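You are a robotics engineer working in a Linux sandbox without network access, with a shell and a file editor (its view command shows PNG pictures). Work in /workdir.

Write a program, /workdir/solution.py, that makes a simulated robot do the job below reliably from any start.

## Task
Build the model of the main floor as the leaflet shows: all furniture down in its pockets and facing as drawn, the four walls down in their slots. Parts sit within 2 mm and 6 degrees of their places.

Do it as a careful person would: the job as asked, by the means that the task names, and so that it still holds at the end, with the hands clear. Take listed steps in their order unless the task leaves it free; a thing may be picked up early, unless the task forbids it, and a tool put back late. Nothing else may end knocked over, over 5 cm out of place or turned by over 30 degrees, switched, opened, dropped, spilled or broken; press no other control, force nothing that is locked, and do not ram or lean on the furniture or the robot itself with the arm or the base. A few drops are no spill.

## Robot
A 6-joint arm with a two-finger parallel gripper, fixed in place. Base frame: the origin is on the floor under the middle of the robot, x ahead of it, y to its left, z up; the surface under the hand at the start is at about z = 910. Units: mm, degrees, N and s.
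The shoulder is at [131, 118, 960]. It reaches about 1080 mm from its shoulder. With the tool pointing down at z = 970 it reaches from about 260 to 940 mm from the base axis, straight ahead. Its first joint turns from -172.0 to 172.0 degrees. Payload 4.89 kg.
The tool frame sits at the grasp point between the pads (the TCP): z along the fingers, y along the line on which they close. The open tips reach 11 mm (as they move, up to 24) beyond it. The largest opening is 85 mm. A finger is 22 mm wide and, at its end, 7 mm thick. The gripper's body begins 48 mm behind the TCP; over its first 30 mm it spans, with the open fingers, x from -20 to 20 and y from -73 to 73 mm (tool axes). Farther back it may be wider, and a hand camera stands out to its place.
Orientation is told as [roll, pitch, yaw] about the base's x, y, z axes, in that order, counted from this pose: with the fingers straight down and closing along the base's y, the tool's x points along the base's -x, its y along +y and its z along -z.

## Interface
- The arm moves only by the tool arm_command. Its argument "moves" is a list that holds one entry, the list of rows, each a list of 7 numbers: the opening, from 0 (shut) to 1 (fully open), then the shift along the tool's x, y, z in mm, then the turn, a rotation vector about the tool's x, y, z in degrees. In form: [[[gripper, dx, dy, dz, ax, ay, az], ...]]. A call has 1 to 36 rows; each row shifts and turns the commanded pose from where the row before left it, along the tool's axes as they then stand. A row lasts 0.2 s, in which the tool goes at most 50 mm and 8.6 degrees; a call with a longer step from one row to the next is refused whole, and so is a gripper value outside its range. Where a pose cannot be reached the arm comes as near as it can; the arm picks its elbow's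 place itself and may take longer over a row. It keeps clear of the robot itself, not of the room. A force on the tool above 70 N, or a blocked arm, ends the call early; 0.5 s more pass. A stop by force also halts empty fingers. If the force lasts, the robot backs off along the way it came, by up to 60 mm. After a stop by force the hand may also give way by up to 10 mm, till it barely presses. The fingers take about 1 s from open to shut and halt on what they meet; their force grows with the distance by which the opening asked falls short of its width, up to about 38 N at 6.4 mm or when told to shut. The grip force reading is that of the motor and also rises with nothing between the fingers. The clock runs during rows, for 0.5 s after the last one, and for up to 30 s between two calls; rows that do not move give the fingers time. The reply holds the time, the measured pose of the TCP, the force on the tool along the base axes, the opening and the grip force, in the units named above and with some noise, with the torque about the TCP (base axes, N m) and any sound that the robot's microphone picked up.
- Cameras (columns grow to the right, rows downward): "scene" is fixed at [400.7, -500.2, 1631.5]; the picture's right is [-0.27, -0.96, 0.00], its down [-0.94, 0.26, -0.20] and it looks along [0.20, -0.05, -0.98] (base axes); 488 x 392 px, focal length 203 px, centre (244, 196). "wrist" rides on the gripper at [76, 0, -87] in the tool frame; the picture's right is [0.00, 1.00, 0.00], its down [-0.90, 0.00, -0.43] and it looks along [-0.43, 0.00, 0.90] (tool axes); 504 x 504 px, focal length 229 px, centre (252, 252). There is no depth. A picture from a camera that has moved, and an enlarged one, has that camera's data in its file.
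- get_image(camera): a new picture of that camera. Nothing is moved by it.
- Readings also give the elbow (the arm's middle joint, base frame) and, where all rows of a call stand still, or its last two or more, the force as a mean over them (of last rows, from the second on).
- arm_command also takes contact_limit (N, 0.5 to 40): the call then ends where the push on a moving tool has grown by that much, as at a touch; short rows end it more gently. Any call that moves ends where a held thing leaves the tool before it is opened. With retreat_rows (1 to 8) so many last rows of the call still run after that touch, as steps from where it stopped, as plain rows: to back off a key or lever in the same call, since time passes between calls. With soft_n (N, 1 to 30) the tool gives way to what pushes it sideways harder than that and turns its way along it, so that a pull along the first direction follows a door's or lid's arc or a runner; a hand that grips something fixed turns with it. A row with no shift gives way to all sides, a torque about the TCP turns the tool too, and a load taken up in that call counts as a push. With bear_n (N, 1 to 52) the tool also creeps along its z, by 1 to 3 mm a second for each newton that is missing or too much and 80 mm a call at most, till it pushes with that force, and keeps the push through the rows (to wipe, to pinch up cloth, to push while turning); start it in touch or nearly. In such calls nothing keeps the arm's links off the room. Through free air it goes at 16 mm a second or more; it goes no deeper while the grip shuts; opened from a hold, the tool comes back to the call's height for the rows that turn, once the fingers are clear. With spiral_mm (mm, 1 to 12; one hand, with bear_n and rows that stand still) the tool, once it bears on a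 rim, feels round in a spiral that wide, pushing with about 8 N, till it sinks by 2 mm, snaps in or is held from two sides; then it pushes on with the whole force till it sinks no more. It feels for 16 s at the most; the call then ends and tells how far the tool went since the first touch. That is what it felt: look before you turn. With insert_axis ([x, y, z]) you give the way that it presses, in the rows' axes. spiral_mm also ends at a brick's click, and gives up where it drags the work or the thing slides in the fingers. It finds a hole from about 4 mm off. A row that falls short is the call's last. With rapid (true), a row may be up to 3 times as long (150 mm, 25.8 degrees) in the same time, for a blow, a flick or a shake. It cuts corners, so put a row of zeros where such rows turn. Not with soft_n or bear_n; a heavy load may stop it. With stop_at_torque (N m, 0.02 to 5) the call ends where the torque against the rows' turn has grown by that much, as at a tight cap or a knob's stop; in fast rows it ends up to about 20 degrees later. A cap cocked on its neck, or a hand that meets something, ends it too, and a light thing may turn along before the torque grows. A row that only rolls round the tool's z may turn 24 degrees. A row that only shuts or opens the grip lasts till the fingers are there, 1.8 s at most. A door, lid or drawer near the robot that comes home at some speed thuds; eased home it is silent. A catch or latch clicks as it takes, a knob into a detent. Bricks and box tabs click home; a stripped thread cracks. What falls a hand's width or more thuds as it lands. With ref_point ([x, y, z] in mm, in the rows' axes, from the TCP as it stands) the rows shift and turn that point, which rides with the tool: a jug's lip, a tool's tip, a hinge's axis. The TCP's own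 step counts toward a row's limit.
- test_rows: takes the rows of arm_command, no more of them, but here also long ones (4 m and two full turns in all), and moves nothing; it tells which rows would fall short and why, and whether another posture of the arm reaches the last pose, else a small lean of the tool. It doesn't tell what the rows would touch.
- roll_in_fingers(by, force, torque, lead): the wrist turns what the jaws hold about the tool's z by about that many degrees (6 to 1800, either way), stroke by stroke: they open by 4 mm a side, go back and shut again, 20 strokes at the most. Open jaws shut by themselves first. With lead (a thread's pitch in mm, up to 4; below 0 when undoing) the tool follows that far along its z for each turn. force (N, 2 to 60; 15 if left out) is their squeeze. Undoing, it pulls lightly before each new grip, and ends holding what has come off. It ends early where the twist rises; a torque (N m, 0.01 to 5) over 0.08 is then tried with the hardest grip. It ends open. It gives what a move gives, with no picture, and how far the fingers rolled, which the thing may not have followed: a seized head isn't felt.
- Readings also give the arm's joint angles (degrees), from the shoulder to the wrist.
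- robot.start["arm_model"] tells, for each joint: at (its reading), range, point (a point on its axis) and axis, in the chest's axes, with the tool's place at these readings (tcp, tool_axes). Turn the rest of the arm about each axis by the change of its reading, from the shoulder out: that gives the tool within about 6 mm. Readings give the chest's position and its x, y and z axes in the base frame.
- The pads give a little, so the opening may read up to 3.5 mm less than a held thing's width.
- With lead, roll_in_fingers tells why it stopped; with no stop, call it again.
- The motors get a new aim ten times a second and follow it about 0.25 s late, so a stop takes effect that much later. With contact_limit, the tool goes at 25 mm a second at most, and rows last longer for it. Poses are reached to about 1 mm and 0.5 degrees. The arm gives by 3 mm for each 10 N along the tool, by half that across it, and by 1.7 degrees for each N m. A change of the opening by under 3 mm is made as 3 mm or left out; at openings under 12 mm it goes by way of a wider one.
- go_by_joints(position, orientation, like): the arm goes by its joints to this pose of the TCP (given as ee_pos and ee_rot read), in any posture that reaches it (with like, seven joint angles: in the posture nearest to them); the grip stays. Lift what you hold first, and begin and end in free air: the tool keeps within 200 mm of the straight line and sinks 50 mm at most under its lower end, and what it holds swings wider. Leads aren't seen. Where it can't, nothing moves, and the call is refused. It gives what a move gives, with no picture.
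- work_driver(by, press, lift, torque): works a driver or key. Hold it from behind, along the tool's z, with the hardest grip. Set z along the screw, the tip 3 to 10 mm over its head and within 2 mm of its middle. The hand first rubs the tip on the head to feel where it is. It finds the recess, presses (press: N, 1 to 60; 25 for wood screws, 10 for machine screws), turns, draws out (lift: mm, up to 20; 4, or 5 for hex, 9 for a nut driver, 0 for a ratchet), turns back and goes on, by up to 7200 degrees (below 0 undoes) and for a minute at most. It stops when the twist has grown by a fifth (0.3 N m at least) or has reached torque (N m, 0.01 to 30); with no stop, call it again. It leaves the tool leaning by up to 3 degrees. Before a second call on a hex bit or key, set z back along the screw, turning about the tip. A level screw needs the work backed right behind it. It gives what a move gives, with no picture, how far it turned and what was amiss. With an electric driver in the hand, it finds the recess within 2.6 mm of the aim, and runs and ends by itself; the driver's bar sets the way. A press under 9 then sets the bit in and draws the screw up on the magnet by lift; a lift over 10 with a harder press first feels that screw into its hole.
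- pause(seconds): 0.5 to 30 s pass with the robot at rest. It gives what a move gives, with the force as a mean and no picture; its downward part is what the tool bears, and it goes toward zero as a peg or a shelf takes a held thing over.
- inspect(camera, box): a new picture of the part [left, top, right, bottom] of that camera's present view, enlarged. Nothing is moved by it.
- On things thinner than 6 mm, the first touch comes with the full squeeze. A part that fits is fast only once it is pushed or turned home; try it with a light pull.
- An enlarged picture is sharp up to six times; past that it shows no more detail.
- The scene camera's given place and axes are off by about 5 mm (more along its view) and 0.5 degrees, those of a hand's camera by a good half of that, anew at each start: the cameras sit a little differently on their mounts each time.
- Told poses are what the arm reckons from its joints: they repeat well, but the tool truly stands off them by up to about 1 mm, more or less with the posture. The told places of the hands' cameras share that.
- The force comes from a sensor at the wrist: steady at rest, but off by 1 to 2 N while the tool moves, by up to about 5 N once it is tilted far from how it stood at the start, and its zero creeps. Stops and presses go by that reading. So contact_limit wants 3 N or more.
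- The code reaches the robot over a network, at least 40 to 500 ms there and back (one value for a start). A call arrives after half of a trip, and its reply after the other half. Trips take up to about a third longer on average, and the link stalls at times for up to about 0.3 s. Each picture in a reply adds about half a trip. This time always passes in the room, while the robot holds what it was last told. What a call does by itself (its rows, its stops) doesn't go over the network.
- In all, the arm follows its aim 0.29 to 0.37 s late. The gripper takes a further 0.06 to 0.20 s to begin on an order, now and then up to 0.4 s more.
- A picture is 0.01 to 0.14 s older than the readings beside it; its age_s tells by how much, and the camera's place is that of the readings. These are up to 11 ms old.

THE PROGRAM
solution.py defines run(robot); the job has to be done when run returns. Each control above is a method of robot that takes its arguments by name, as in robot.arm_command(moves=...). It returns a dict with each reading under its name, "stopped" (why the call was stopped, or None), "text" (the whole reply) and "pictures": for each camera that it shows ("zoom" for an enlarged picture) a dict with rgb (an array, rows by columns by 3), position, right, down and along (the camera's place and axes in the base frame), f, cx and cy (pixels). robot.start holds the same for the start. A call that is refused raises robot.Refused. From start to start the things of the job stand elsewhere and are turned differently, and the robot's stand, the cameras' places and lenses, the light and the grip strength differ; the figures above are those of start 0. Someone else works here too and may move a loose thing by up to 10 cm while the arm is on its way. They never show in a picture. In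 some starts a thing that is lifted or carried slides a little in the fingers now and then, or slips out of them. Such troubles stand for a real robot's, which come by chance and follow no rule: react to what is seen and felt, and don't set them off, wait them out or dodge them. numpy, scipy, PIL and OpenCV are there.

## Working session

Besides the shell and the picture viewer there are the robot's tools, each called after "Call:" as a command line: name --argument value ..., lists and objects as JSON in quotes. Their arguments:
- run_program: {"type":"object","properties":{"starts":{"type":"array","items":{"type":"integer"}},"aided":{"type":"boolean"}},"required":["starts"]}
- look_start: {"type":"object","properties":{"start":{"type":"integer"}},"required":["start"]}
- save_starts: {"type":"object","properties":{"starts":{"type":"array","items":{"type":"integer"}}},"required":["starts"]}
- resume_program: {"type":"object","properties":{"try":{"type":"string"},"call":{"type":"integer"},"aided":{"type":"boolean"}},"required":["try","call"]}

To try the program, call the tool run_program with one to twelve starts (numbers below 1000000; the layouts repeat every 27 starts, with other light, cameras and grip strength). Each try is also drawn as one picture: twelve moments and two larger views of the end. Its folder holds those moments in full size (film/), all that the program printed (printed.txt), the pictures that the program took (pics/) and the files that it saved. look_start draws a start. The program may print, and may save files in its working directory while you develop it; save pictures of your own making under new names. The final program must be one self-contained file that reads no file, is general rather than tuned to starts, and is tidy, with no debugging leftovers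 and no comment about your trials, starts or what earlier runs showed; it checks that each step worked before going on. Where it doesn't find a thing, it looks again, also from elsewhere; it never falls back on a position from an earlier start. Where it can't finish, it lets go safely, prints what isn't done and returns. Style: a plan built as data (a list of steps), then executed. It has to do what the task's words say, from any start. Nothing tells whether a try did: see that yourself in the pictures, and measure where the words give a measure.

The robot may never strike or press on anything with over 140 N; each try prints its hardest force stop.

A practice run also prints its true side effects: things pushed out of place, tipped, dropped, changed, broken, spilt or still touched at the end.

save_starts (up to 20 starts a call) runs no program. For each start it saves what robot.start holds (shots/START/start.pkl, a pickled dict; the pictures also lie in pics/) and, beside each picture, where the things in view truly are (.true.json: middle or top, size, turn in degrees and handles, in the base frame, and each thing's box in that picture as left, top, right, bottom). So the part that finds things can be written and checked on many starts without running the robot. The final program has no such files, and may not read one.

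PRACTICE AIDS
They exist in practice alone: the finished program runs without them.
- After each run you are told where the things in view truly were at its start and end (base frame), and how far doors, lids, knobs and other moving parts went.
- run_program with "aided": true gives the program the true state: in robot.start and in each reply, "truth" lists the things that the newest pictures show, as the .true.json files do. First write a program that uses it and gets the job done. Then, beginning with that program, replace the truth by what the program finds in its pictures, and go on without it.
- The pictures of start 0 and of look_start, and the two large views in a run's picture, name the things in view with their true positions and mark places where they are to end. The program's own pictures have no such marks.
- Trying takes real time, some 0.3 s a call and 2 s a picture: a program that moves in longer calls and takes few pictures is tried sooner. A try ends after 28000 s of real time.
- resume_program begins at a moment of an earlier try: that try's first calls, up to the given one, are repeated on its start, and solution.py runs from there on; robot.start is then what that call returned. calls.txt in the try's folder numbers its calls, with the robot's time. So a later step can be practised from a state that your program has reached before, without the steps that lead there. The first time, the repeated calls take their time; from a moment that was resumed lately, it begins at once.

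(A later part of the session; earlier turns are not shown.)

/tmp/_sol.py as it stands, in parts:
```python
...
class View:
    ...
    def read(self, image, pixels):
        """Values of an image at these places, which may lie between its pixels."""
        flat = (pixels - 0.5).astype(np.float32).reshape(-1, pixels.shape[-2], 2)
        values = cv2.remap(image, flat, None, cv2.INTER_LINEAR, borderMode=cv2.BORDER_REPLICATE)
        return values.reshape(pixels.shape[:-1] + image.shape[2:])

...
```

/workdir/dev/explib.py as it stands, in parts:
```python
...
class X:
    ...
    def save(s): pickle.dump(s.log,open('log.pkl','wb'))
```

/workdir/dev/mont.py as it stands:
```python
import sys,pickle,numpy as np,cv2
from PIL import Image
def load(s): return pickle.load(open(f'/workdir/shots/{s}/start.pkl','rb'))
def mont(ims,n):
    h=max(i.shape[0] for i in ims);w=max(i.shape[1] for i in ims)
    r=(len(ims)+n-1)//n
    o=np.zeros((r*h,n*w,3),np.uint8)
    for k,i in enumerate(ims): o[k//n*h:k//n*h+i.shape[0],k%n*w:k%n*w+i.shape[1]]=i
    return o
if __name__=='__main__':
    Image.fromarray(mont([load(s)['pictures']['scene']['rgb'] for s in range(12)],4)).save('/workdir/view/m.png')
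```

```bash
cd /workdir; cat dev/explib.py dev/e3.py dev/lib.py dev/bundle.py dev/parts.py dev/show.py dev/basem.py dev/dims.py
```

```text
import numpy as np, pickle, cv2
from scipy.spatial.transform import Rotation as Rot
DOWN=np.diag([-1.,1,-1])
def T(R=np.eye(3),p=(0,0,0)):
    M=np.eye(4);M[:3,:3]=R;M[:3,3]=p;return M
def rz(a): return Rot.from_euler('z',a,degrees=True).as_matrix()
def ry(a): return Rot.from_euler('y',a,degrees=True).as_matrix()
def rx(a): return Rot.from_euler('x',a,degrees=True).as_matrix()
def tool_pose(r): return T(Rot.from_euler('xyz',r['ee_rot'],degrees=True).as_matrix()@DOWN,r['ee_pos'])
B=np.array([60.,0,960]);L1,L2,LAT,L3,L4=425.,392.2,134.,100.,242.
def ik(M):
    z=M[:3,2];W=M[:3,3]-L4*z-B
    q1=np.arctan2(W[1],W[0])-np.arcsin(LAT/np.hypot(*W[:2]))
    u=np.array([np.cos(q1),np.sin(q1),0]);v=np.array([-u[1],u[0],0])
    d=-np.arcsin(z@v);phi=np.arctan2(-z@u,-z[2])
    w=np.cos(phi)*u-np.array([0,0,np.sin(phi)])
    P=W-L3*w;r,h=P@u,P[2]
    c=(r*r+h*h-L1**2-L2**2)/(2*L1*L2)
    if abs(c)>1: return None
    q4=np.arccos(c);q2=np.arctan2(r,h)-np.arctan2(L2*np.sin(q4),L1+L2*c)
    x=M[:3,0];q7=np.arctan2(np.cross(-w,x)@z,-w@x)
    return np.degrees([q1,q2,q4,q2+q4-phi,d+np.pi/2,q7])
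def fk(q):
    q1,q2,q4,q5,q6,q7=np.radians(q);phi=q2+q4-q5;d=q6-np.pi/2
    u=np.array([np.cos(q1),np.sin(q1),0]);v=np.array([-u[1],u[0],0]);k=np.array([0,0,1.])
    w=np.cos(phi)*u-np.sin(phi)*k;n=-np.sin(phi)*u-np.cos(phi)*k
    z=n*np.cos(d)-v*np.sin(d);x=-w*np.cos(q7)+np.cross(z,-w)*np.sin(q7)
    p=B+LAT*v+(L1*np.sin(q2)+L2*np.sin(q2+q4))*u+(L1*np.cos(q2)+L2*np.cos(q2+q4))*k+L3*w+L4*z
    return T(np.c_[x,np.cross(z,x),z],p)
class X:
    def __init__(s,robot): s.r=robot;s.last=robot.start;s.g=1.;s.log=[]
    @property
    def M(s): return tool_pose(s.last)
    def send(s,poses,**kw):
        cur=s.M;rows=[]
        for P in poses:
            D=np.linalg.inv(cur)@P;cur=P
            rows.append([s.g,*map(float,D[:3,3]),*map(float,Rot.from_matrix(D[:3,:3]).as_rotvec(degrees=True))])
        for i in range(0,len(rows),36):
            s.last=s.r.arm_command(moves=[rows[i:i+36]],**kw)
            if s.last['stopped']: print('stopped',s.last['stopped']);break
        return s.last
    def line(s,P,step=40,**kw):
        A=s.M;rv=Rot.from_matrix(A[:3,:3].T@P[:3,:3]).as_rotvec()
        n=int(max(np.linalg.norm(P[:3,3]-A[:3,3])/step,np.degrees(np.linalg.norm(rv))/8))+1
        return s.send([T(A[:3,:3]@Rot.from_rotvec(rv*t).as_matrix(),A[:3,3]*(1-t)+P[:3,3]*t) for t in np.arange(1,n+1)/n],**kw)
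    def go(s,P):
        A=s.M;qa,qb=ik(A),ik(P)
        if qb is None or abs(qb[5])>172 or qb[2]<10 or qb[0]<-56: return False
        n=int(max(abs(qa-qb).max()/7,1))
        while True:
            ps=[]
            for t in np.arange(n+1)/n:
                Q=fk(qa*(1-t)+qb*t);Q[2,3]=A[2,3]*(1-t)+P[2,3]*t;ps.append(Q)
            ds=[np.linalg.inv(a)@b for a,b in zip(ps,ps[1:])]
            if max(np.linalg.norm(d[:3,3]) for d in ds)<48 and max(Rot.from_matrix(d[:3,:3]).magnitude() for d in ds)<np.radians(8.4): break
            n+=1
        s.send(ps[1:]+[P]);return True
    def grip(s,g):
        s.g=g;s.last=s.r.arm_command(moves=[[[g,0,0,0,0,0,0]]]);return s.last
    def snap(s,tag,box=None,cam='wrist'):
        r=s.r.inspect(camera=cam,box=[float(b) for b in box]) if box is not None else s.r.get_image(camera=cam)
        p=dict(list(r['pictures'].values())[0]);p.update(tag=tag,tool=s.M,truth=r.get('truth'),opening=s.last['opening'],q=s.last['joint angles'])
        s.log.append(p);return p
    def zoom_at(s,tag,pt,rad):
        c=(np.linalg.inv(s.M)@np.r_[pt,1])[:3]-[76,0,-87]
        d=c@[-.43,0,.903];u=252+229.4*c[1]/d;v=252+229.4*(c@[-.903,0,-.43])/d;h=min(max(229.4*rad/d,42),251)
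        u,v=np.clip([u,v],h,504-h)
        return s.snap(tag,[u-h,v-h,u+h,v+h])
    def view(s,pt,az,ang,z,lean=0):
        R=rz(az)@ry(-lean)@DOWN;off=R@[76,0,-87];h=z+off[2]-pt[2]
        c=np.array(pt)+[-h*np.tan(np.radians(ang))*np.cos(np.radians(az)),-h*np.tan(np.radians(ang))*np.sin(np.radians(az)),h]
        return s.go(T(R,c-off))
    def save(s): pickle.dump(s.log,open('log.pkl','wb'))
def run(robot):
    x=X(robot)
    things=robot.start['truth']
    base=[t for t in things if t['name']=='model base'][0]
    c=np.array(base['centre']);c[2]=930
    x.snap('scene',cam='scene')
    for az,ang,z,lean in [(0,10,1200,0),(90,10,1200,0),(-90,10,1200,0),(150,20,1200,0),(0,45,1100,25),(90,45,1100,25)]:
        if x.view(c,az,ang,z,lean): x.zoom_at('base',c,200)
    done=set()
    for t in things:
        p=np.array(t['centre'])
        if t['name'] in done or not any(k in t['name'] for k in ('coffee','lamp','dining','mirror')): continue
        done.add(t['name'])
        for k,(a,ang) in enumerate([(20,0),(20,55),(110,55),(200,55),(290,55)]):
            az=t['yaw']+a
            if 'wall' in t['name']:
                if a not in (20,110) or (a==20 and ang): continue
                az=t['yaw']+90;ang=min(ang,45)
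            if x.view(p,az,ang,1085,35 if ang else 0): x.zoom_at(t['name'],p,np.linalg.norm(t['size'])/2*1.1)
            else: print('no',t['name'],a)
    x.go(T(rz(0)@DOWN,[500,0,1200]))
    for yaw,p in [(0,[700,330,1200]),(25,[700,100,1250]),(-35,[750,560,1250])]:
        if x.go(T(rz(yaw)@ry(-60)@DOWN,p)): x.snap('leaf',[102,0,402,300])
    x.go(T(rz(0)@ry(-60)@DOWN,[780,300,1150]))
    for b in ([100,60,250,210],[250,60,400,210],[100,180,250,330],[250,180,400,330]): x.snap('leaf',b)
    x.save()
import glob,pickle,sys,time,json
from PIL import Image
sys.path.insert(0,'/workdir/dev')
from mont import mont
import numpy as np
np.set_printoptions(suppress=True,linewidth=170,precision=2)
_src=''.join(open(f).read() for f in sorted(glob.glob('/workdir/src/*.py')))
open('/tmp/_sol.py','w').write(_src)
exec(compile(_src,'/tmp/_sol.py','exec'))
def told(p):
    R=np.c_[p['right'],p['down'],p['along']];u,_,vt=np.linalg.svd(R);return pose(u@vt,p['position'])
def save(ims,n=4,name='m'): Image.fromarray(mont(ims,n)).save(f'/workdir/view/{name}.png')
def overlay(view,shape,where,others=(),k=1,step=1.,im=None,gain=1.):
    if im is None: im=cv2.resize((view.rgb*gain).clip(0,255).astype(np.uint8),None,fx=k,fy=k,interpolation=cv2.INTER_CUBIC)
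    o=Outline(view,shape,where,others,step)
    if not len(o.points): return im
    off,cl=o.peaks(2.)
    for p,d,c in zip(o.pixels,off,cl):
        cv2.circle(im,tuple(((p*k-.5)*16).astype(int)),12,(0,255,0) if c>.4 and abs(d)<1 else (255,0,0),-1,cv2.LINE_AA,4)
    return im
exec(open('/workdir/dev/lib.py').read())
def dim_jac(o,shape,W):
    n=len(shape.lo);J=o.jacobian(W)[:,:3];P=apply(inv(W),o.points)
    a=np.zeros((len(P),n,2,3));r=np.arange(len(P))
    for s,lim in enumerate((shape.lo,shape.hi)):
        a[r,o.pieces,s]=J*(abs(P-lim[o.pieces])<.01+shape.bevel[o.pieces,None]*.5)
    for i in np.flatnonzero(shape.kind==POST):
        m=o.pieces==i;c=(shape.lo[i]+shape.hi[i])/2;u=unit(P[m,:2]-c[:2]);jr=(J[m,:2]*u).sum(1)
        a[m,i,0,:2]=J[m,:2]/2-jr[:,None]/4;a[m,i,1,:2]=J[m,:2]/2+jr[:,None]/4
    return a.reshape(len(P),-1)
def report(shape,sd,names=None):
    for i in range(len(shape.lo)):
        print(i,names[i] if names else '',' '.join(f"{v[k]:7.2f}{'?' if sd[i,s,k]>.25 else ' '}" for k in range(3) for s,v in enumerate((shape.lo[i],shape.hi[i]))),'| c',((shape.lo[i]+shape.hi[i])/2)[:2],'sz',shape.hi[i]-shape.lo[i])
if __name__=='__main__':
    exec(open('/workdir/dev/basem.py').read())
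    B=base_shape()
    sets=[pickle.load(open('/workdir/runs/005_start20/log.pkl','rb'))[1:19],pickle.load(open('/workdir/runs/006_start3/log.pkl','rb'))[1:10]]
    cal=[list(pickle.load(open(f'/workdir/dev/cal{s}.pkl','rb'))) for s in (20,3)]
    items=[(k,p,View(p,told(p))) for k,L in enumerate(sets) for p in L];E=np.zeros((len(items),6))
    nd=len(B.lo)*6;N=nd+24+6*len(items)
    for it,reach in enumerate([4,4,3,3,3,2,2,2,1.5,1.5]):
        rows=[]
        for j,(k,p,v) in enumerate(items):
            v.camera=told(p)@cal[k][0]@to_pose(E[j]);W=cal[k][1]
            o=Outline(v,B,W,(),1.5);off,cl=o.peaks(reach);Jc=-o.jacobian(v.camera)
            A=np.c_[dim_jac(o,B,W),Jc,o.jacobian(W),Jc];idx=np.r_[:nd,nd+12*k:nd+12*k+12,nd+24+6*j:nd+30+6*j]
            rows.append((A,idx,off,cl*o.weight**2,o))
        ps=np.ones((len(B.lo),2,3))*2.;ps[:,1,2]=1e-4;ps[1:3,:,2]=1e-4;ps[3,0,0]=ps[3,1,1]=1e-3
        prior=1/np.r_[ps.ravel(),[3,3,3,.3,.3,.3,9,9,.3,.01,.01,9]*2,[.1,.1,.1,.02,.02,.02]*len(items)]**2
        x=np.zeros(N)
        for tol in (reach,reach*.6,reach*.4):
            H=np.diag(prior);g=np.zeros(N);g[nd+24:]=-prior[nd+24:]*E.ravel()
            for A,idx,off,w,o in rows:
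                t=w/(1+((off-A@x[idx])/tol)**2)**2;H[np.ix_(idx,idx)]+=A.T@(A*t[:,None]);g[idx]+=A.T@(t*off)
            x=np.linalg.solve(H,g)
        d=x[:nd].reshape(-1,2,3);d[:,1,2]=0;d[1:3,:,2]=0;B.lo+=d[:,0];B.hi+=d[:,1];B._edges={};E+=x[nd+24:].reshape(-1,6)
        for k in (0,1): cal[k][0]=cal[k][0]@to_pose(x[nd+12*k:][:6]);cal[k][1]=cal[k][1]@to_pose(x[nd+12*k+6:][:6])
    report(B,np.sqrt(np.diag(inv(H)))[:nd].reshape(-1,2,3),['outer','floor','rug']+list(POCK))
    for c,s in zip(cal,(20,3)): print(to_vector(c[0]),to_vector(c[1]));pickle.dump(c,open(f'/workdir/dev/calb{s}.pkl','wb'))
    for e,(A,idx,off,w,o) in zip(E,rows): print(e,np.percentile(abs(off[w>.5]),[50,80]),round((w>.5).sum()/(o.weight>.5).sum(),2))
    save([overlay(items[j][2],B,cal[items[j][0]][1],k=1.3,step=2,gain=1.4) for j in (8,15,24)],3)
exec(open('/workdir/dev/bundle.py').read().split("if __name__")[0])
from ortho import grid
LOG={20:pickle.load(open('/workdir/runs/005_start20/log.pkl','rb')),3:pickle.load(open('/workdir/runs/006_start3/log.pkl','rb'))}
CAL={s:pickle.load(open(f'/workdir/dev/calb{s}.pkl','rb')) for s in LOG}
def V(s,i): p=LOG[s][i];return View(p,told(p)@CAL[s][0])
def truepose(s,i):
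    p=LOG[s][i];ts=[t for t in p['truth'] if t['name']==p['tag']]
    v=V(s,i);t=min(ts,key=lambda t:norm(v.project(np.array(t['centre']))[0]-252))
    return flat_pose(*t['centre'][:2],CAL[s][1][2,3]+t['foot_top_z'][0]-910,t['yaw'])
def face(s,i,axes,off,xr,yr,k=5,W=None):
    v=V(s,i);W=truepose(s,i) if W is None else W
    xs=np.arange(xr[0]*k,xr[1]*k)/k;ys=np.arange(yr[1]*k,yr[0]*k,-1)/k
    X_,Y_=np.meshgrid(xs,ys);P=np.zeros(X_.shape+(3,));P[...,axes[0]]=X_;P[...,axes[1]]=Y_;P[...,3-sum(axes)]=off
    uv=v.project(apply(W,P))[0];im=v.read(v.rgb,uv)
    return grid((255*(im/215.).clip(0,1)**.8).astype(np.uint8),xs,ys,10)
def pack(ims,W=2000):
    rows=[[]];w=0
    for i in ims:
        if w+i.shape[1]>W: rows.append([]);w=0
        rows[-1].append(i);w+=i.shape[1]+4
    H=sum(max(i.shape[0] for i in r)+4 for r in rows);o=np.zeros((H,W,3),np.uint8);y=0
    for r in rows:
        x=0
        for i in r: o[y:y+i.shape[0],x:x+i.shape[1]]=i;x+=i.shape[1]+4
        y+=max(i.shape[0] for i in r)+4
    Image.fromarray(o).save('/workdir/view/m.png')
import pickle,sys,numpy as np,cv2
from PIL import Image
sys.path.insert(0,'/workdir/dev')
from mont import mont
L=pickle.load(open(sys.argv[1],'rb'))
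n=int(sys.argv[2]);sz=int(sys.argv[3])
idx=eval('np.r_['+sys.argv[4]+']')
ims=[]
for i in idx:
    r=L[i]['rgb'];im=cv2.resize(r,(sz,sz*r.shape[0]//r.shape[1]),interpolation=cv2.INTER_AREA if sz<504 else cv2.INTER_CUBIC)
    cv2.putText(im,str(i),(3,14),0,.5,(255,255,0));ims.append(im)
Image.fromarray(mont(ims,n)).save('/workdir/view/m.png')
POCK={'sink':[-201.2,-176,-32.9,70.1],'range':[-172.6,-107.8,44.6,70.1],'fridge':[-105.4,-69.8,38.5,70.1],'island':[-136.6,-63.3,-52.3,-5.1],
'cW':[-41.8,-20.6,-8.5,10.8],'cE':[37.3,58.5,-8.5,10.8],'cN':[-1.3,17.9,30.5,51.7],'cS':[-1.3,17.9,-49.4,-28.2],'table':[-3.2,19.8,-10.4,12.7],'lamp':[52.6,71.8,45.8,65],
'sofaA':[78,201.1,32.5,70.1],'sofaB':[165.9,201.1,-22.9,70.1],'coffee':[100.8,136.2,-11.7,9.7],
'sW':[-210.2,-203.4,-63.1,70.1],'sE':[203.4,210.2,-63.1,70.1],'sN1':[-201.1,-63.8,72.4,79.2],'sN2':[-58.3,201.1,72.4,79.2]}
def base_shape():
    return Shape(box(-219.1,219.1,-87,88,0,20,WALNUT_SIDE,WALNUT),box(-201.8,201.8,-64.9,71.2,20,20.002,FLOOR),box(68.3,190.7,-40.8,29,20,20.004,RUG),
      *[hole(*v,8 if k[0]=='s' and k[1] in 'WEN' else 14,20.006,*((SLOT,SLOT) if k[0]=='s' and k[1] in 'WEN' else (FLOOR_SIDE,FELT))) for k,v in POCK.items()])
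exec(open('/workdir/dev/lib.py').read())
def face_offsets(views,shape,wheres,reach=3.,show=True,names=None):
    """least-squares moves of each box face that best explain the edge offsets"""
    A=[];b=[];w=[];n=len(shape.lo)
    for v,W in zip(views,wheres):
        o=Outline(v,shape,W,(),.7)
        if not len(o.points): continue
        off,cl=o.peaks(reach);J=o.jacobian(W)[:,:3];P=apply(inv(W),o.points)
        a=np.zeros((len(P),n,2,3));r=np.arange(len(P))
        for s,lim in enumerate((shape.lo,shape.hi)):
            a[r,o.pieces,s]=J*(abs(P-lim[o.pieces])<.01+shape.bevel[o.pieces,None]*.5)
        for i in np.flatnonzero(shape.kind==POST):
            m=o.pieces==i;c=(shape.lo[i]+shape.hi[i])/2;u=unit(P[m,:2]-c[:2]);jr=(J[m,:2]*u).sum(1)
            a[m,i,0,:2]=J[m,:2]/2-jr[:,None]/4;a[m,i,1,:2]=J[m,:2]/2+jr[:,None]/4
        A.append(a.reshape(len(P),-1));b.append(off);w.append(cl*o.weight)
    A=np.vstack(A);b=np.hstack(b);w=np.hstack(w);x=np.zeros(n*6)
    for tol in (3,2,1.5,1,.7,.7):
        t=w/(1+((b-A@x)/tol)**2)**2;H=A.T@(A*t[:,None]);x=np.linalg.solve(H+np.eye(n*6)*2,A.T@(t*b))
    sd=np.sqrt(np.diag(inv(H+np.eye(n*6)*2)))
    return x.reshape(n,2,3),sd.reshape(n,2,3)
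def report(shape,sd,names=None):
    for i in range(len(shape.lo)):
        print(i,names[i] if names else '',' '.join(f"{v[k]:7.2f}{'?' if sd[i,s,k]>.25 else ' '}" for k in range(3) for s,v in enumerate((shape.lo[i],shape.hi[i]))),'| c',((shape.lo[i]+shape.hi[i])/2)[:2],'sz',shape.hi[i]-shape.lo[i])
def calib(L,B,M0,show=True,C=None):
    ms=[]
    for p in L:
        W=M0 if C is None else told(p)@inv(C[0])@inv(told(p))@C[1]
        v=View(p,told(p));m=align([v],B,W,[4,4,4,.001,.001,.6] if C is None else [.7,.7,.7,.001,.001,.1],step=2.5,frame=W@shift(0,0,20))
        m=align([v],B,m.pose,[2,2,3,.5,.5,.3],frame=m.pose@shift(0,0,20),search=False,rounds=8);ms.append(m)
    def res(x,show=False):
        out=[x[:3]/3,x[3:6]/.3,x[8:9]/.5];Mb=M0@shift(*x[6:9])@turn(Z,x[9])
        for p,m in zip(L,ms):
            C=told(p);e=to_vector(inv(C@to_pose(x[:6])@inv(C)@m.pose@shift(0,0,20))@Mb@shift(0,0,20))
            S=inv(m.information+np.eye(6)*1e-3)+np.diag([.4,.4,.4,.05,.05,.05])**2
            out.append(np.linalg.solve(np.linalg.cholesky(S),e))
            if show: print(round(m.support,2),e,np.sqrt(np.diag(inv(m.information))))
        return np.hstack(out)
    r=least_squares(res,np.zeros(10),loss='soft_l1');res(r.x,show);print('cal',r.x,np.sqrt(np.diag(inv(r.jac.T@r.jac))))
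    return (to_pose(r.x[:6]),M0@shift(*r.x[6:9])@turn(Z,r.x[9])),ms
if __name__=='__main__':
    exec(open('/workdir/dev/basem.py').read())
    B=base_shape()
    L=pickle.load(open('/workdir/runs/005_start20/log.pkl','rb'))[1:19]
    M0=flat_pose(668,26,910,-90.7)
    t=time.time();C,ms=calib(L,B,M0,False);C,ms=calib(L,B,M0,False,C);print(time.time()-t)
    vs=[View(p,told(p)) for p in L[6:]];Ws=[m.pose for m in ms[6:]]
    for it in range(5):
        x,sd=face_offsets(vs,B,Ws);x[:,1,2]=0;x[:3,0,2]=0;B.lo+=x[:,0];B.hi+=x[:,1];B._edges={}
        Ws=[align([v],B,W,[1,1,1,.2,.2,.2],search=False).pose for v,W in zip(vs,Ws)]
    report(B,sd,['outer','floor','rug']+list(POCK))
    C,ms=calib(L,B,M0,True,C);pickle.dump(C,open('/workdir/dev/cal20.pkl','wb'))
    C,ms=calib(pickle.load(open('/workdir/runs/006_start3/log.pkl','rb'))[1:10],B,flat_pose(535,-25,910,-124));pickle.dump(C,open('/workdir/dev/cal3.pkl','wb'))
```

```bash
cd /workdir; python3 -c "
import pickle
L=pickle.load(open('runs/007_start7/log.pkl','rb'))
for i,p in enumerate(L): print(i,p['tag'],round(p['f']),p['position'])
for p in L[-7:-5]:
  for t in p['truth']:
    if 'leaf' in t['name']: print(t)
import json
for t in json.load(open('shots/7/pics/000_scene.true.json')) if False else []: print(t)
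"; ls shots/7 shots/7/pics; python3 dev/show.py runs/007_start7/log.pkl 6 330 "0:30"; cat dev/lay.py dev/tab.py dev/tedge.py dev/ortho.py
```

```text
0 scene 214 [ 401.1  647.6 1632.7]
1 base 441 [ 625.6  -59.1 1288. ]
2 base 440 [ 689.1 -122.8 1287.6]
3 base 441 [ 689.4    4.7 1288. ]
4 base 476 [ 802.7 -123.6 1286.9]
5 base 383 [ 472.7  -60.4 1146.3]
6 base 385 [ 688.8 -276.5 1148. ]
7 model dining table 1312 [ 530.7  350.7 1171.2]
8 model dining table 1376 [ 272.   309.1 1113.8]
9 model dining table 1376 [ 575.    90.2 1113.3]
10 model dining table 1376 [ 492.4  611.5 1112.1]
11 model coffee table 1376 [ 562.4 -315.2 1172.3]
12 model coffee table 1376 [ 701.1  -80.8 1112.9]
13 model lamp table 1376 [ 770.5 -454.5 1172.3]
14 model lamp table 1376 [ 647.4 -229.2 1113.7]
15 model mirror wall 296 [ 713.8 -229.  1113.2]
16 leaf 385 [ 587.9  328.8 1179.2]
17 leaf 385 [ 598.9   51.7 1227.1]
18 leaf 771 [ 667.5  299.5 1127.2]
19 leaf 771 [ 667.5  299.5 1127.2]
20 leaf 771 [ 667.5  299.4 1127.2]
21 leaf 771 [ 667.5  299.4 1127.3]
shots/7:
pics
start.pkl

shots/7/pics:
000_scene.json
000_scene.png
000_scene.true.json
000_wrist.json
000_wrist.png
000_wrist.true.json
import json,pickle,numpy as np,sys,cv2
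from PIL import Image
sys.path.insert(0,'/workdir/dev')
from mont import mont
ims=[]
for s in range(27):
    a=json.load(open(f'/workdir/shots/{s}/pics/000_scene.true.json'))['things']
    b=json.load(open(f'/workdir/shots/{s}/pics/000_wrist.true.json'))['things']
    seen={}
    for t in a+b: seen[(t['name'],tuple(t['centre']))]=t
    far=[(t['name'][6:],int(np.hypot(t['centre'][0]-60,t['centre'][1]))) for t in seen.values()]
    print(s,[f for f in far if f[1]>860 or f[1]<340], set(t['tilt'] for t in seen.values()))
    im=np.full((330,400,3),255,np.uint8)
    P=lambda p:(int((200-p[1]*.22)*16),int((290-p[0]*.22)*16))
    cv2.circle(im,P((60,0)),int(895*.22*16),(200,200,255),1,cv2.LINE_AA,4)
    cv2.circle(im,P((60,0)),int(60*.22*16),(200,200,255),1,cv2.LINE_AA,4)
    for t in seen.values():
        c=np.array(t['centre'][:2]);y=np.radians(t['yaw']);R=np.array([[np.cos(y),-np.sin(y)],[np.sin(y),np.cos(y)]])
        q=c+(np.array([[1,1],[1,-1],[-1,-1],[-1,1]])*t['size'][:2]/2)@R.T
        cv2.polylines(im,[np.array([P(p) for p in q])],True,(255,0,0) if 'wall' in t['name'] else (0,0,0),1,cv2.LINE_AA,4)
    cv2.putText(im,str(s),(5,20),0,.6,(0,0,0))
    ims.append(im)
Image.fromarray(mont(ims,5)).save('/workdir/view/m.png')
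import json,pickle,numpy as np,sys
for s in list(range(29))+[54]:
    st=pickle.load(open(f'/workdir/shots/{s}/start.pkl','rb'))
    a=json.load(open(f'/workdir/shots/{s}/pics/000_scene.true.json'))['things']
    b=json.load(open(f'/workdir/shots/{s}/pics/000_wrist.true.json'))['things']
    seen={}
    for t in a+b: seen[(t['name'],tuple(t['centre']))]=t
    base=[t for t in seen.values() if t['name']=='model base']
    sc=st['pictures']['scene']
    print('==',s,'ee',st['ee_pos'],st['ee_rot'],'base',base[0]['centre'],base[0]['yaw'],'cam',sc['position'],sc['f'],sc['rgb'].shape,st['pictures']['wrist']['f'],st['pictures']['wrist']['rgb'].shape,len(seen),st['arm_model']['point'][0],st['chest position'])
    if s<4:
        for t in seen.values(): print('   ',{k:v for k,v in t.items() if k!='box'})
import sys;sys.path.insert(0,'/workdir/dev')
from ortho import *
from mont import *
ims=[]
for s in [3,0,4,11,13,14,17,18,19,22,21,10]:
    p=load(s)['pictures']['scene']
    xs=np.arange(900,-1100,-4.);ys=np.arange(1400,-300,-4.)
    im=ortho(p,T(p=[0,0,910]),xs,ys,axes=(1,0,2))
    P=lambda x,y:(int((900-y)/4),int((1400-x)/4))
    for r in (180,230,895): cv2.circle(im,P(60,0),r//4,(255,0,0),1)
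    cv2.putText(im,str(s),(5,20),0,.6,(255,255,0));ims.append(im)
Image.fromarray(mont(ims,4)).save('/workdir/view/m.png')
p=load(3)['pictures']['scene']
for y in (-400,-200,0,200):
    r=ortho(p,T(p=[0,0,910]),np.arange(200,300,2.),np.array([y*1.]))[0].mean(1);print(y,201+2*abs(np.diff(r)).argmax())
import pickle,sys,numpy as np,cv2
sys.path.insert(0,'/workdir/dev')
from explib import *
from PIL import Image
def proj(p,P):
    d=P-p['position'];z=d@p['along']
    return np.stack([p['cx']+p['f']*(d@p['right'])/z,p['cy']+p['f']*(d@p['down'])/z],-1)
def ortho(p,M,xs,ys,z=0,axes=(0,1,2)):
    X,Y=np.meshgrid(xs,ys);P=np.zeros(X.shape+(3,));P[...,axes[0]]=X;P[...,axes[1]]=Y;P[...,axes[2]]=z
    uv=(proj(p,P@M[:3,:3].T+M[:3,3])-.5).astype(np.float32)
    return cv2.remap(p['rgb'],uv[...,0],uv[...,1],cv2.INTER_CUBIC)
def grid(im,xs,ys,st=10):
    im=im.copy()
    for i,x in enumerate(xs):
        if abs(x/st-round(x/st))<1e-6:
            im[:,i]=im[:,i]*.7+np.array([0,76,0]);cv2.putText(im,str(int(round(x))),(i+1,10),0,.33,(255,255,0))
    for i,y in enumerate(ys):
        if abs(y/st-round(y/st))<1e-6:
            im[i]=im[i]*.7+np.array([0,76,0]);cv2.putText(im,str(int(round(y))),(0,i-1),0,.33,(255,255,0))
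    return im
if __name__=='__main__':
    L=pickle.load(open('/workdir/runs/005_start20/log.pkl','rb'))
    M=T(rz(-91),[668,26,930]);xs=np.arange(-228,228,.25);ys=np.arange(96,-96,-.25)
    ims=np.array([ortho(p,M,xs,ys) for p in L[7:15]]).astype(float)
    w=np.array([cv2.distanceTransform((i.sum(2)>0).astype(np.uint8),cv2.DIST_L2,3) for i in ims]);w=np.minimum(w,1e3)**4+1e-9
    im=((ims*w[...,None]).sum(0)/w.sum(0)[...,None]*1.4).clip(0,255).astype(np.uint8)
    Image.fromarray(grid(im,xs,ys,20)).save('/workdir/view/m.png')Traceback (most recent call last):
  File "/workdir/dev/show.py", line 10, in <module>
    r=L[i]['rgb'];im=cv2.resize(r,(sz,sz*r.shape[0]//r.shape[1]),interpolation=cv2.INTER_AREA if sz<504 else cv2.INTER_CUBIC)
      ~^^^
IndexError: list index out of range
```

```bash
cd /workdir; python3 dev/show.py runs/007_start7/log.pkl 5 400 "0,1,5,7:22"; python3 -c "
import json
for s in (7,0,3):
  for t in json.load(open(f'shots/{s}/pics/000_scene.true.json'))['things']:
    if s==7 or 'leaf' in t['name']: print({k:v for k,v in t.items() if k!='box'})
"
```

```text
{'name': 'model base', 'centre': [689.0, -59.0, 920.0], 'size': [436.0, 174.0, 20.0], 'yaw': -88.0, 'tilt': 0, 'foot_top_z': [910.0, 930.0]}
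{'name': 'model sink counter', 'centre': [753.0, 390.0, 935.0], 'size': [102.0, 24.0, 51.0], 'yaw': -94.0, 'tilt': 0, 'foot_top_z': [910.0, 961.0]}
{'name': 'model range', 'centre': [620.0, 408.0, 935.0], 'size': [64.0, 24.0, 51.0], 'yaw': 39.0, 'tilt': 0, 'foot_top_z': [910.0, 961.0]}
{'name': 'model fridge', 'centre': [478.0, -176.0, 947.0], 'size': [34.0, 30.0, 75.0], 'yaw': -97.0, 'tilt': 0, 'foot_top_z': [910.0, 985.0]}
{'name': 'model island', 'centre': [815.0, 301.0, 931.0], 'size': [72.0, 46.0, 42.0], 'yaw': -80.0, 'tilt': 0, 'foot_top_z': [910.0, 952.0]}
{'name': 'model dining table', 'centre': [533.0, 351.0, 928.0], 'size': [48.0, 48.0, 36.0], 'yaw': -11.0, 'tilt': 0, 'foot_top_z': [910.0, 946.0]}
{'name': 'model chair', 'centre': [449.0, -296.0, 931.0], 'size': [20.0, 20.0, 42.0], 'yaw': 148.0, 'tilt': 0, 'foot_top_z': [910.0, 952.0]}
{'name': 'model chair', 'centre': [976.0, -204.0, 931.0], 'size': [20.0, 20.0, 42.0], 'yaw': 178.0, 'tilt': 0, 'foot_top_z': [910.0, 952.0]}
{'name': 'model chair', 'centre': [533.0, -16.0, 931.0], 'size': [20.0, 20.0, 42.0], 'yaw': 8.0, 'tilt': 0, 'foot_top_z': [910.0, 952.0]}
{'name': 'model chair', 'centre': [480.0, 231.0, 931.0], 'size': [20.0, 20.0, 42.0], 'yaw': 93.0, 'tilt': 0, 'foot_top_z': [910.0, 952.0]}
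{'name': 'model sofa', 'centre': [919.0, -499.0, 929.0], 'size': [122.0, 92.0, 38.0], 'yaw': 157.0, 'tilt': 0, 'foot_top_z': [910.0, 948.0]}
{'name': 'model coffee table', 'centre': [559.0, -315.0, 921.0], 'size': [36.0, 22.0, 22.0], 'yaw': 39.0, 'tilt': 0, 'foot_top_z': [910.0, 932.0]}
{'name': 'model lamp table', 'centre': [771.0, -454.0, 933.0], 'size': [18.0, 18.0, 47.0], 'yaw': -171.0, 'tilt': 0, 'foot_top_z': [910.0, 957.0]}
{'name': 'model mirror wall', 'centre': [849.0, -221.0, 977.0], 'size': [258.0, 6.0, 122.0], 'yaw': -87.0, 'tilt': 0, 'foot_top_z': [916.0, 1038.0]}
{'name': 'model cupboard wall', 'centre': [827.0, 5.0, 977.0], 'size': [136.0, 6.0, 122.0], 'yaw': -92.0, 'tilt': 0, 'foot_top_z': [916.0, 1038.0]}
{'name': 'model wide window wall', 'centre': [703.0, 225.0, 977.0], 'size': [132.0, 6.0, 122.0], 'yaw': 32.0, 'tilt': 0, 'foot_top_z': [916.0, 1038.0]}
```

View /workdir/view/m.png

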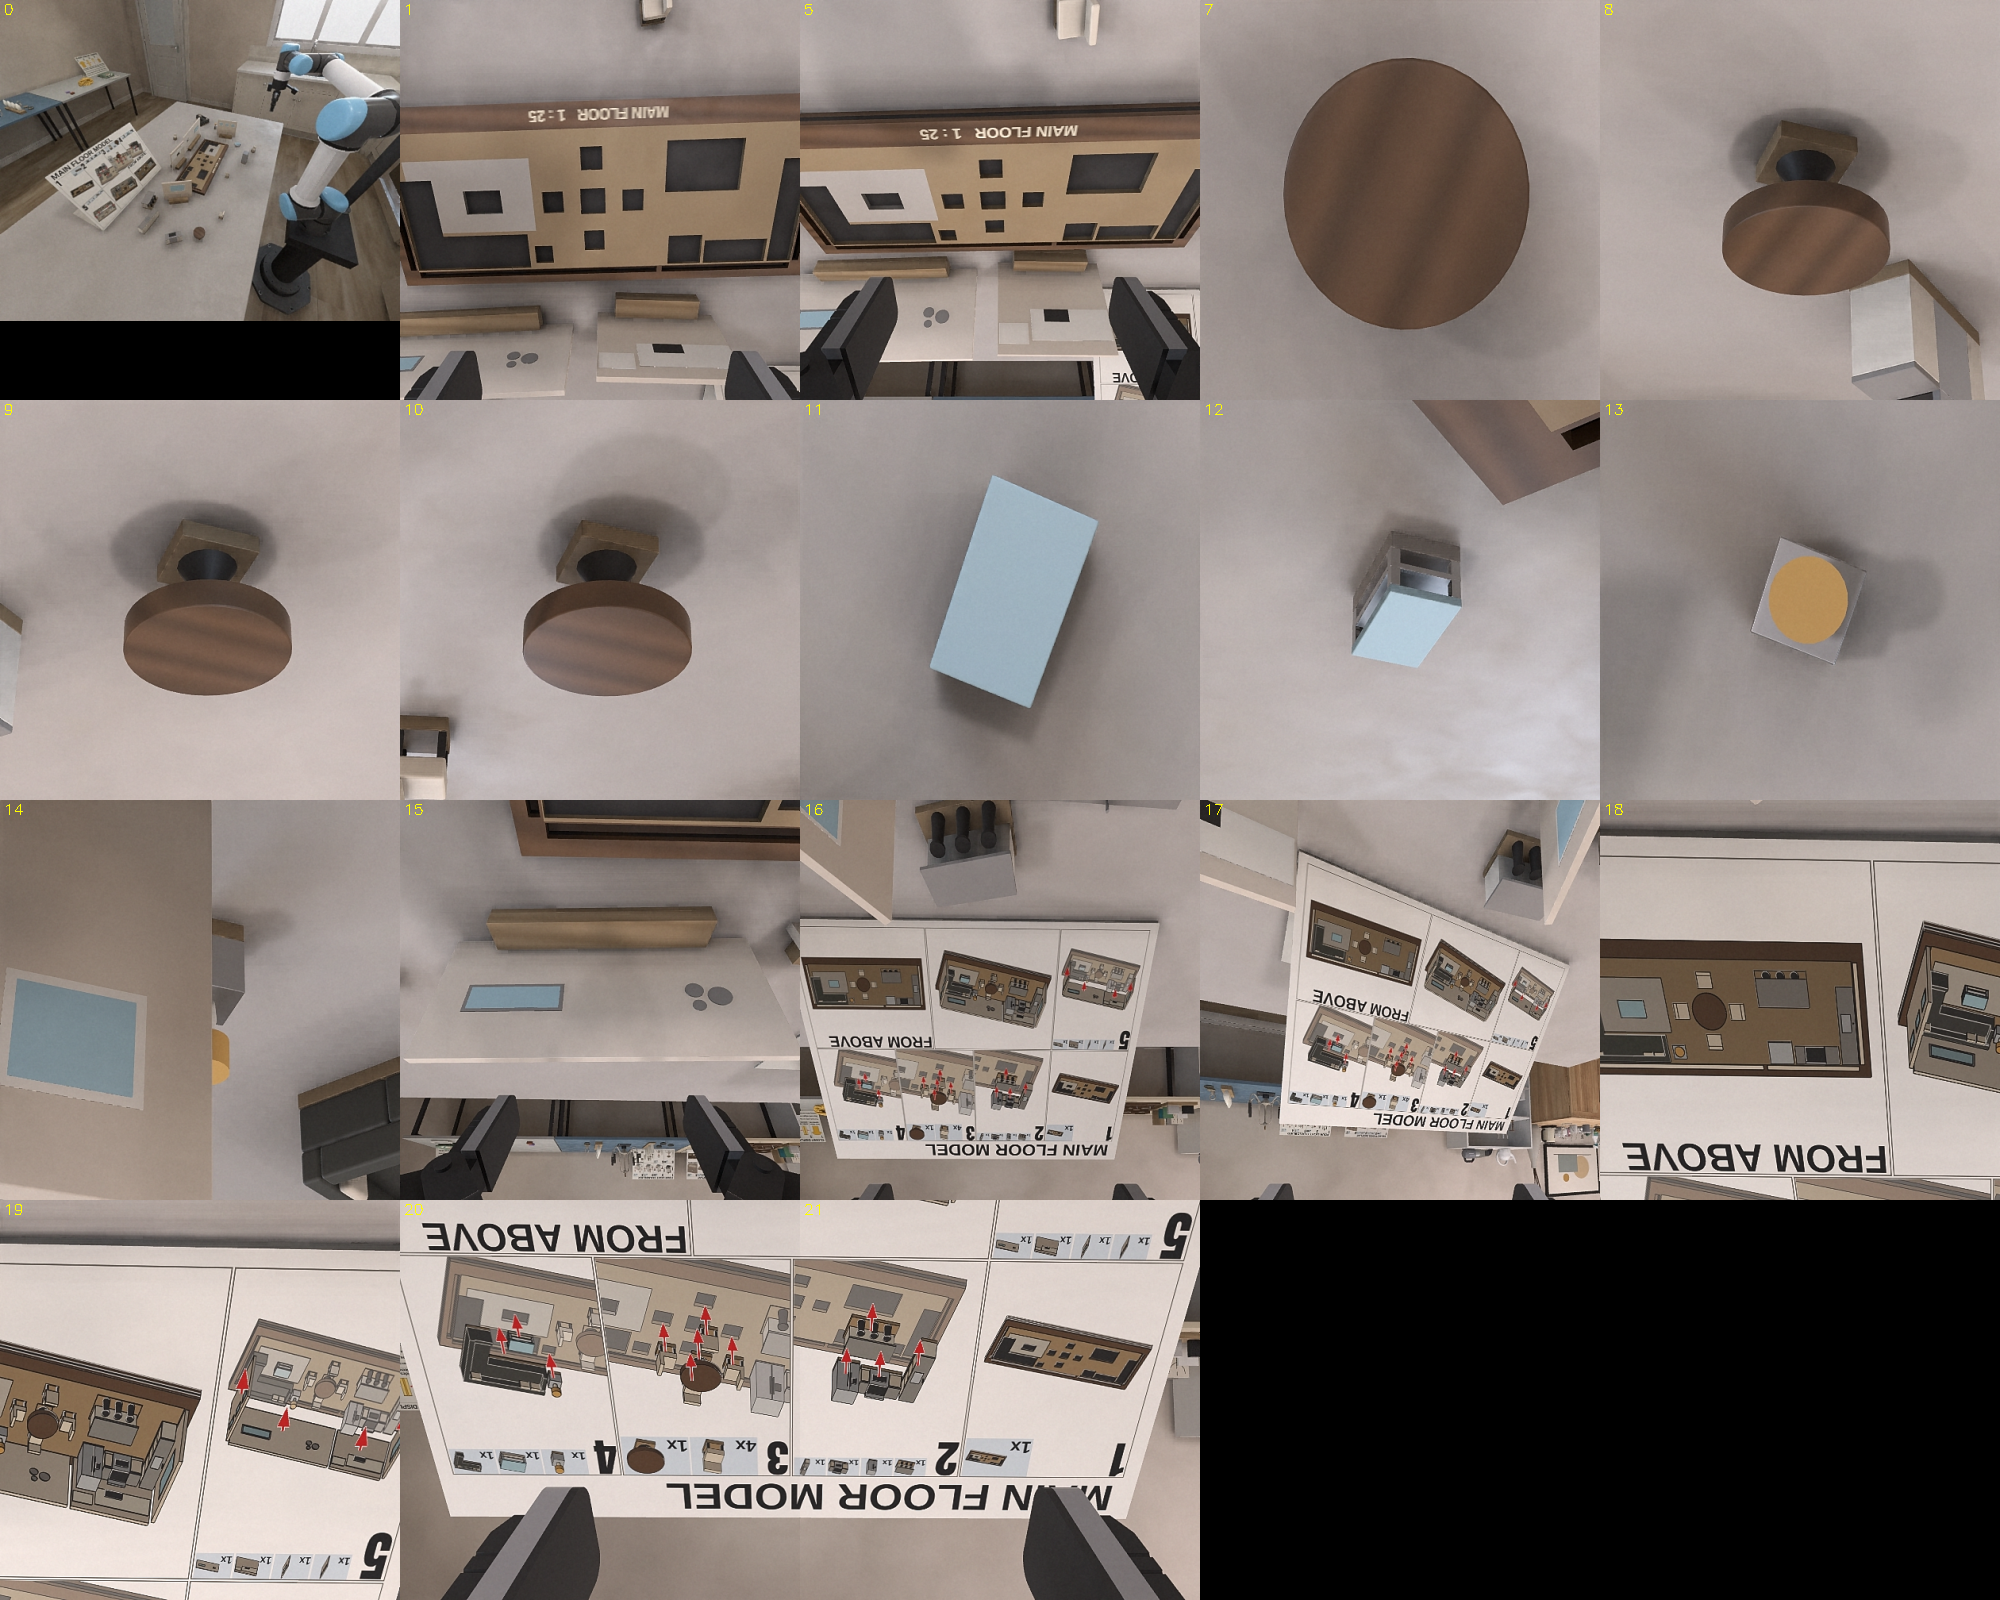

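```bash
cd /workdir; python3 -c "
import pickle,cv2,numpy as np
from PIL import Image
L=pickle.load(open('runs/007_start7/log.pkl','rb'))
for p in L[15:]:
  for t in p['truth']:
    if 'leaf' in t['name'] or 'rest' in t['name']: print(t)
ims=[cv2.resize(L[i]['rgb'][::-1,::-1],None,fx=2,fy=2,interpolation=cv2.INTER_CUBIC) for i in (19,18)]
Image.fromarray(np.hstack(ims)).save('view/m.png')
"; cat runs/007_start7/printed.txt; ls runs/007_start7; grep -l leaf shots/*/pics/*.true.json | head -50
```

```text
no model dining table 200
no model coffee table 20
no model coffee table 110
no model coffee table 290
no model lamp table 20
no model lamp table 200
no model lamp table 290
no model mirror wall 20
calls.txt
film
film.png
log.pkl
pics
printed.txt
solution.py
```

View /workdir/view/m.png

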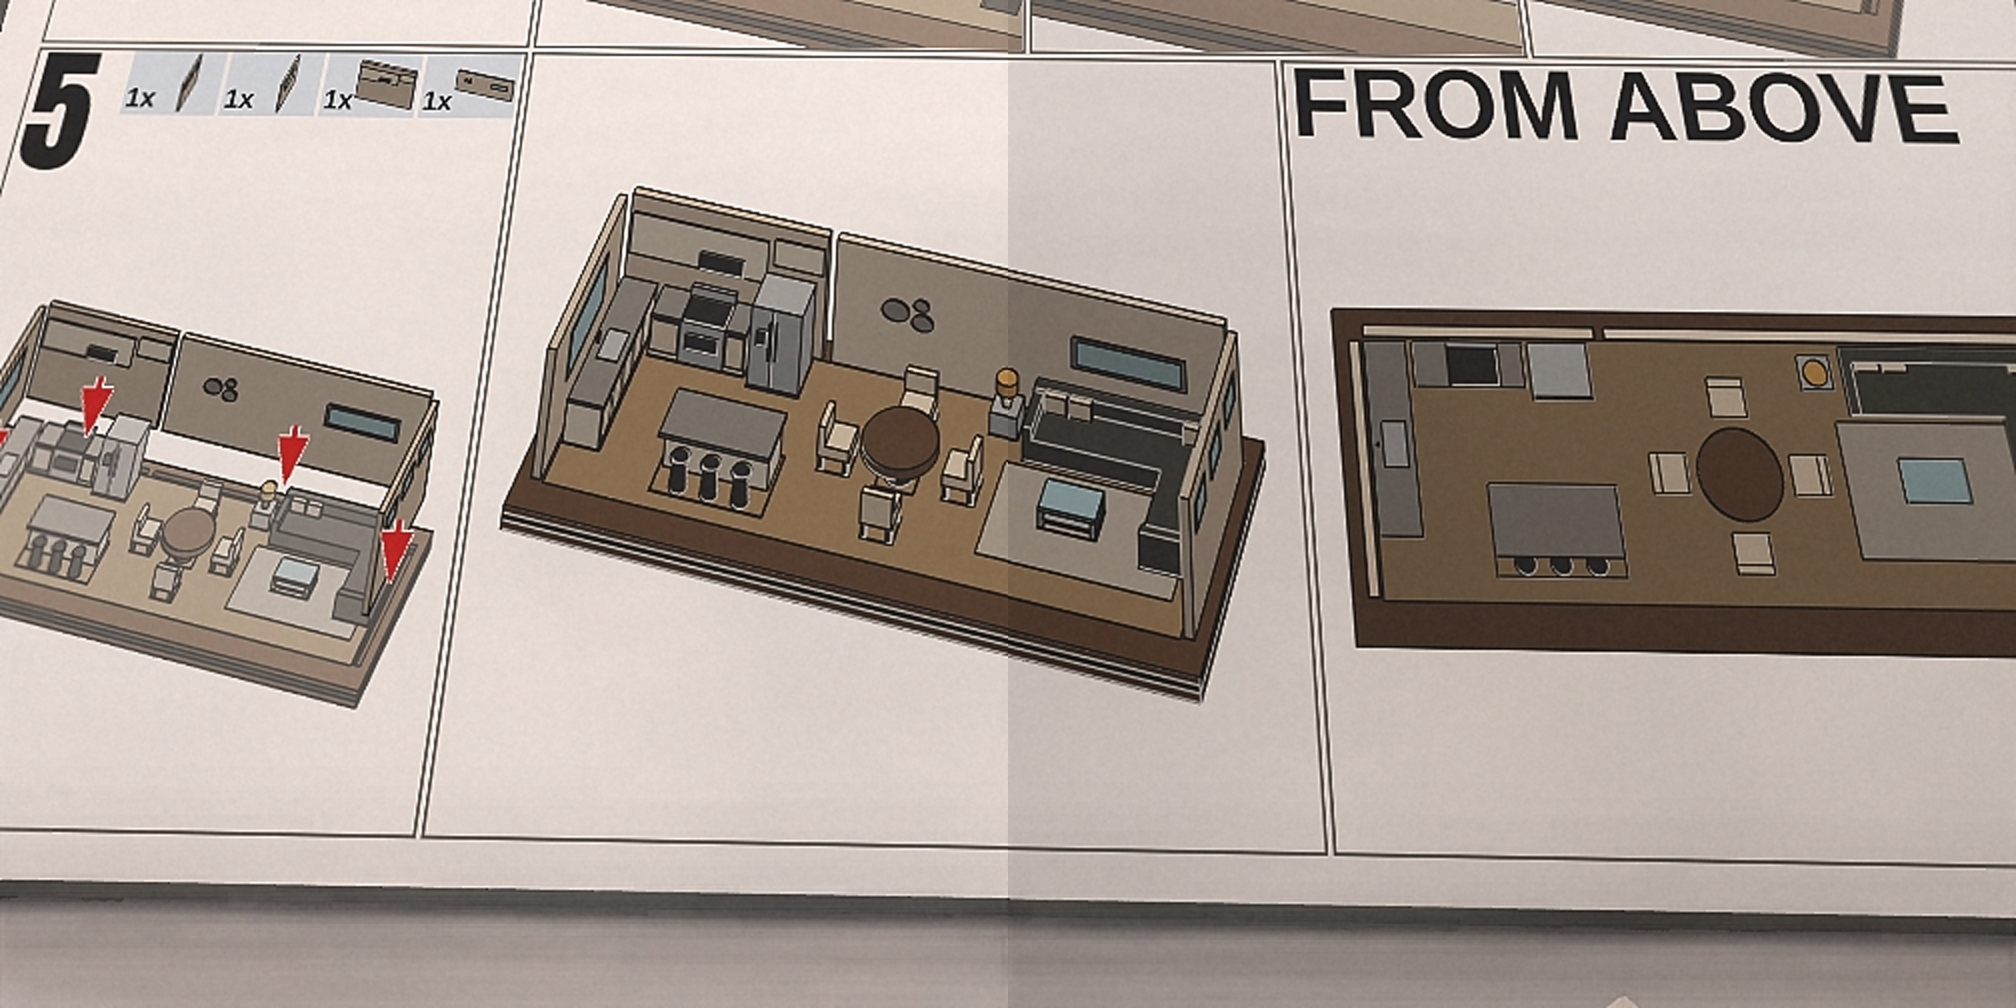

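```bash
cd /workdir; python3 -c "
import pickle,cv2,numpy as np
for r in ('007_start7','006_start3','005_start20','004_start6'):
  try: L=pickle.load(open(f'runs/{r}/log.pkl','rb'))
  except Exception as e: print(e);continue
  seen=set()
  for p in L:
    for t in p['truth'] or []:
      if t['name'] not in seen and not t['name'].startswith('model'): seen.add(t['name']);print(r,t)
"; cat shots/*/pics/*.true.json | python3 -c "
import sys,re,collections
print(collections.Counter(re.findall(r'\"name\": \"([^\"]*)\"',sys.stdin.read())))"; cat runs/007_start7/calls.txt | tail -20
```

```text
006_start3 {'name': 'wall rest', 'centre': [802.0, 85.0, 920.0], 'size': [95.0, 54.0, 20.0], 'yaw': -83.0, 'tilt': 0, 'foot_top_z': [910.0, 930.0]}
[Errno 2] No such file or directory: 'runs/004_start6/log.pkl'
Counter({'model chair': 228, 'model base': 60, 'model sink counter': 60, 'model range': 60, 'model fridge': 60, 'model island': 60, 'model dining table': 60, 'model sofa': 60, 'model mirror wall': 60, 'model cupboard wall': 60, 'model wide window wall': 60, 'model coffee table': 56, 'model lamp table': 54, 'model three window wall': 16, 'wall rest': 6})
22 59.4 s arm_command
23 59.6 s inspect
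24 66.5 s arm_command
25 66.7 s inspect
26 69.4 s arm_command
27 69.6 s inspect
28 73.1 s arm_command
29 73.3 s inspect
30 76.0 s arm_command
31 76.2 s inspect
32 79.3 s arm_command
33 82.8 s arm_command
34 83.0 s inspect
35 85.4 s arm_command
36 85.6 s inspect
37 88.1 s arm_command
38 88.3 s inspect
39 88.6 s inspect
40 88.9 s inspect
41 89.2 s inspect
```

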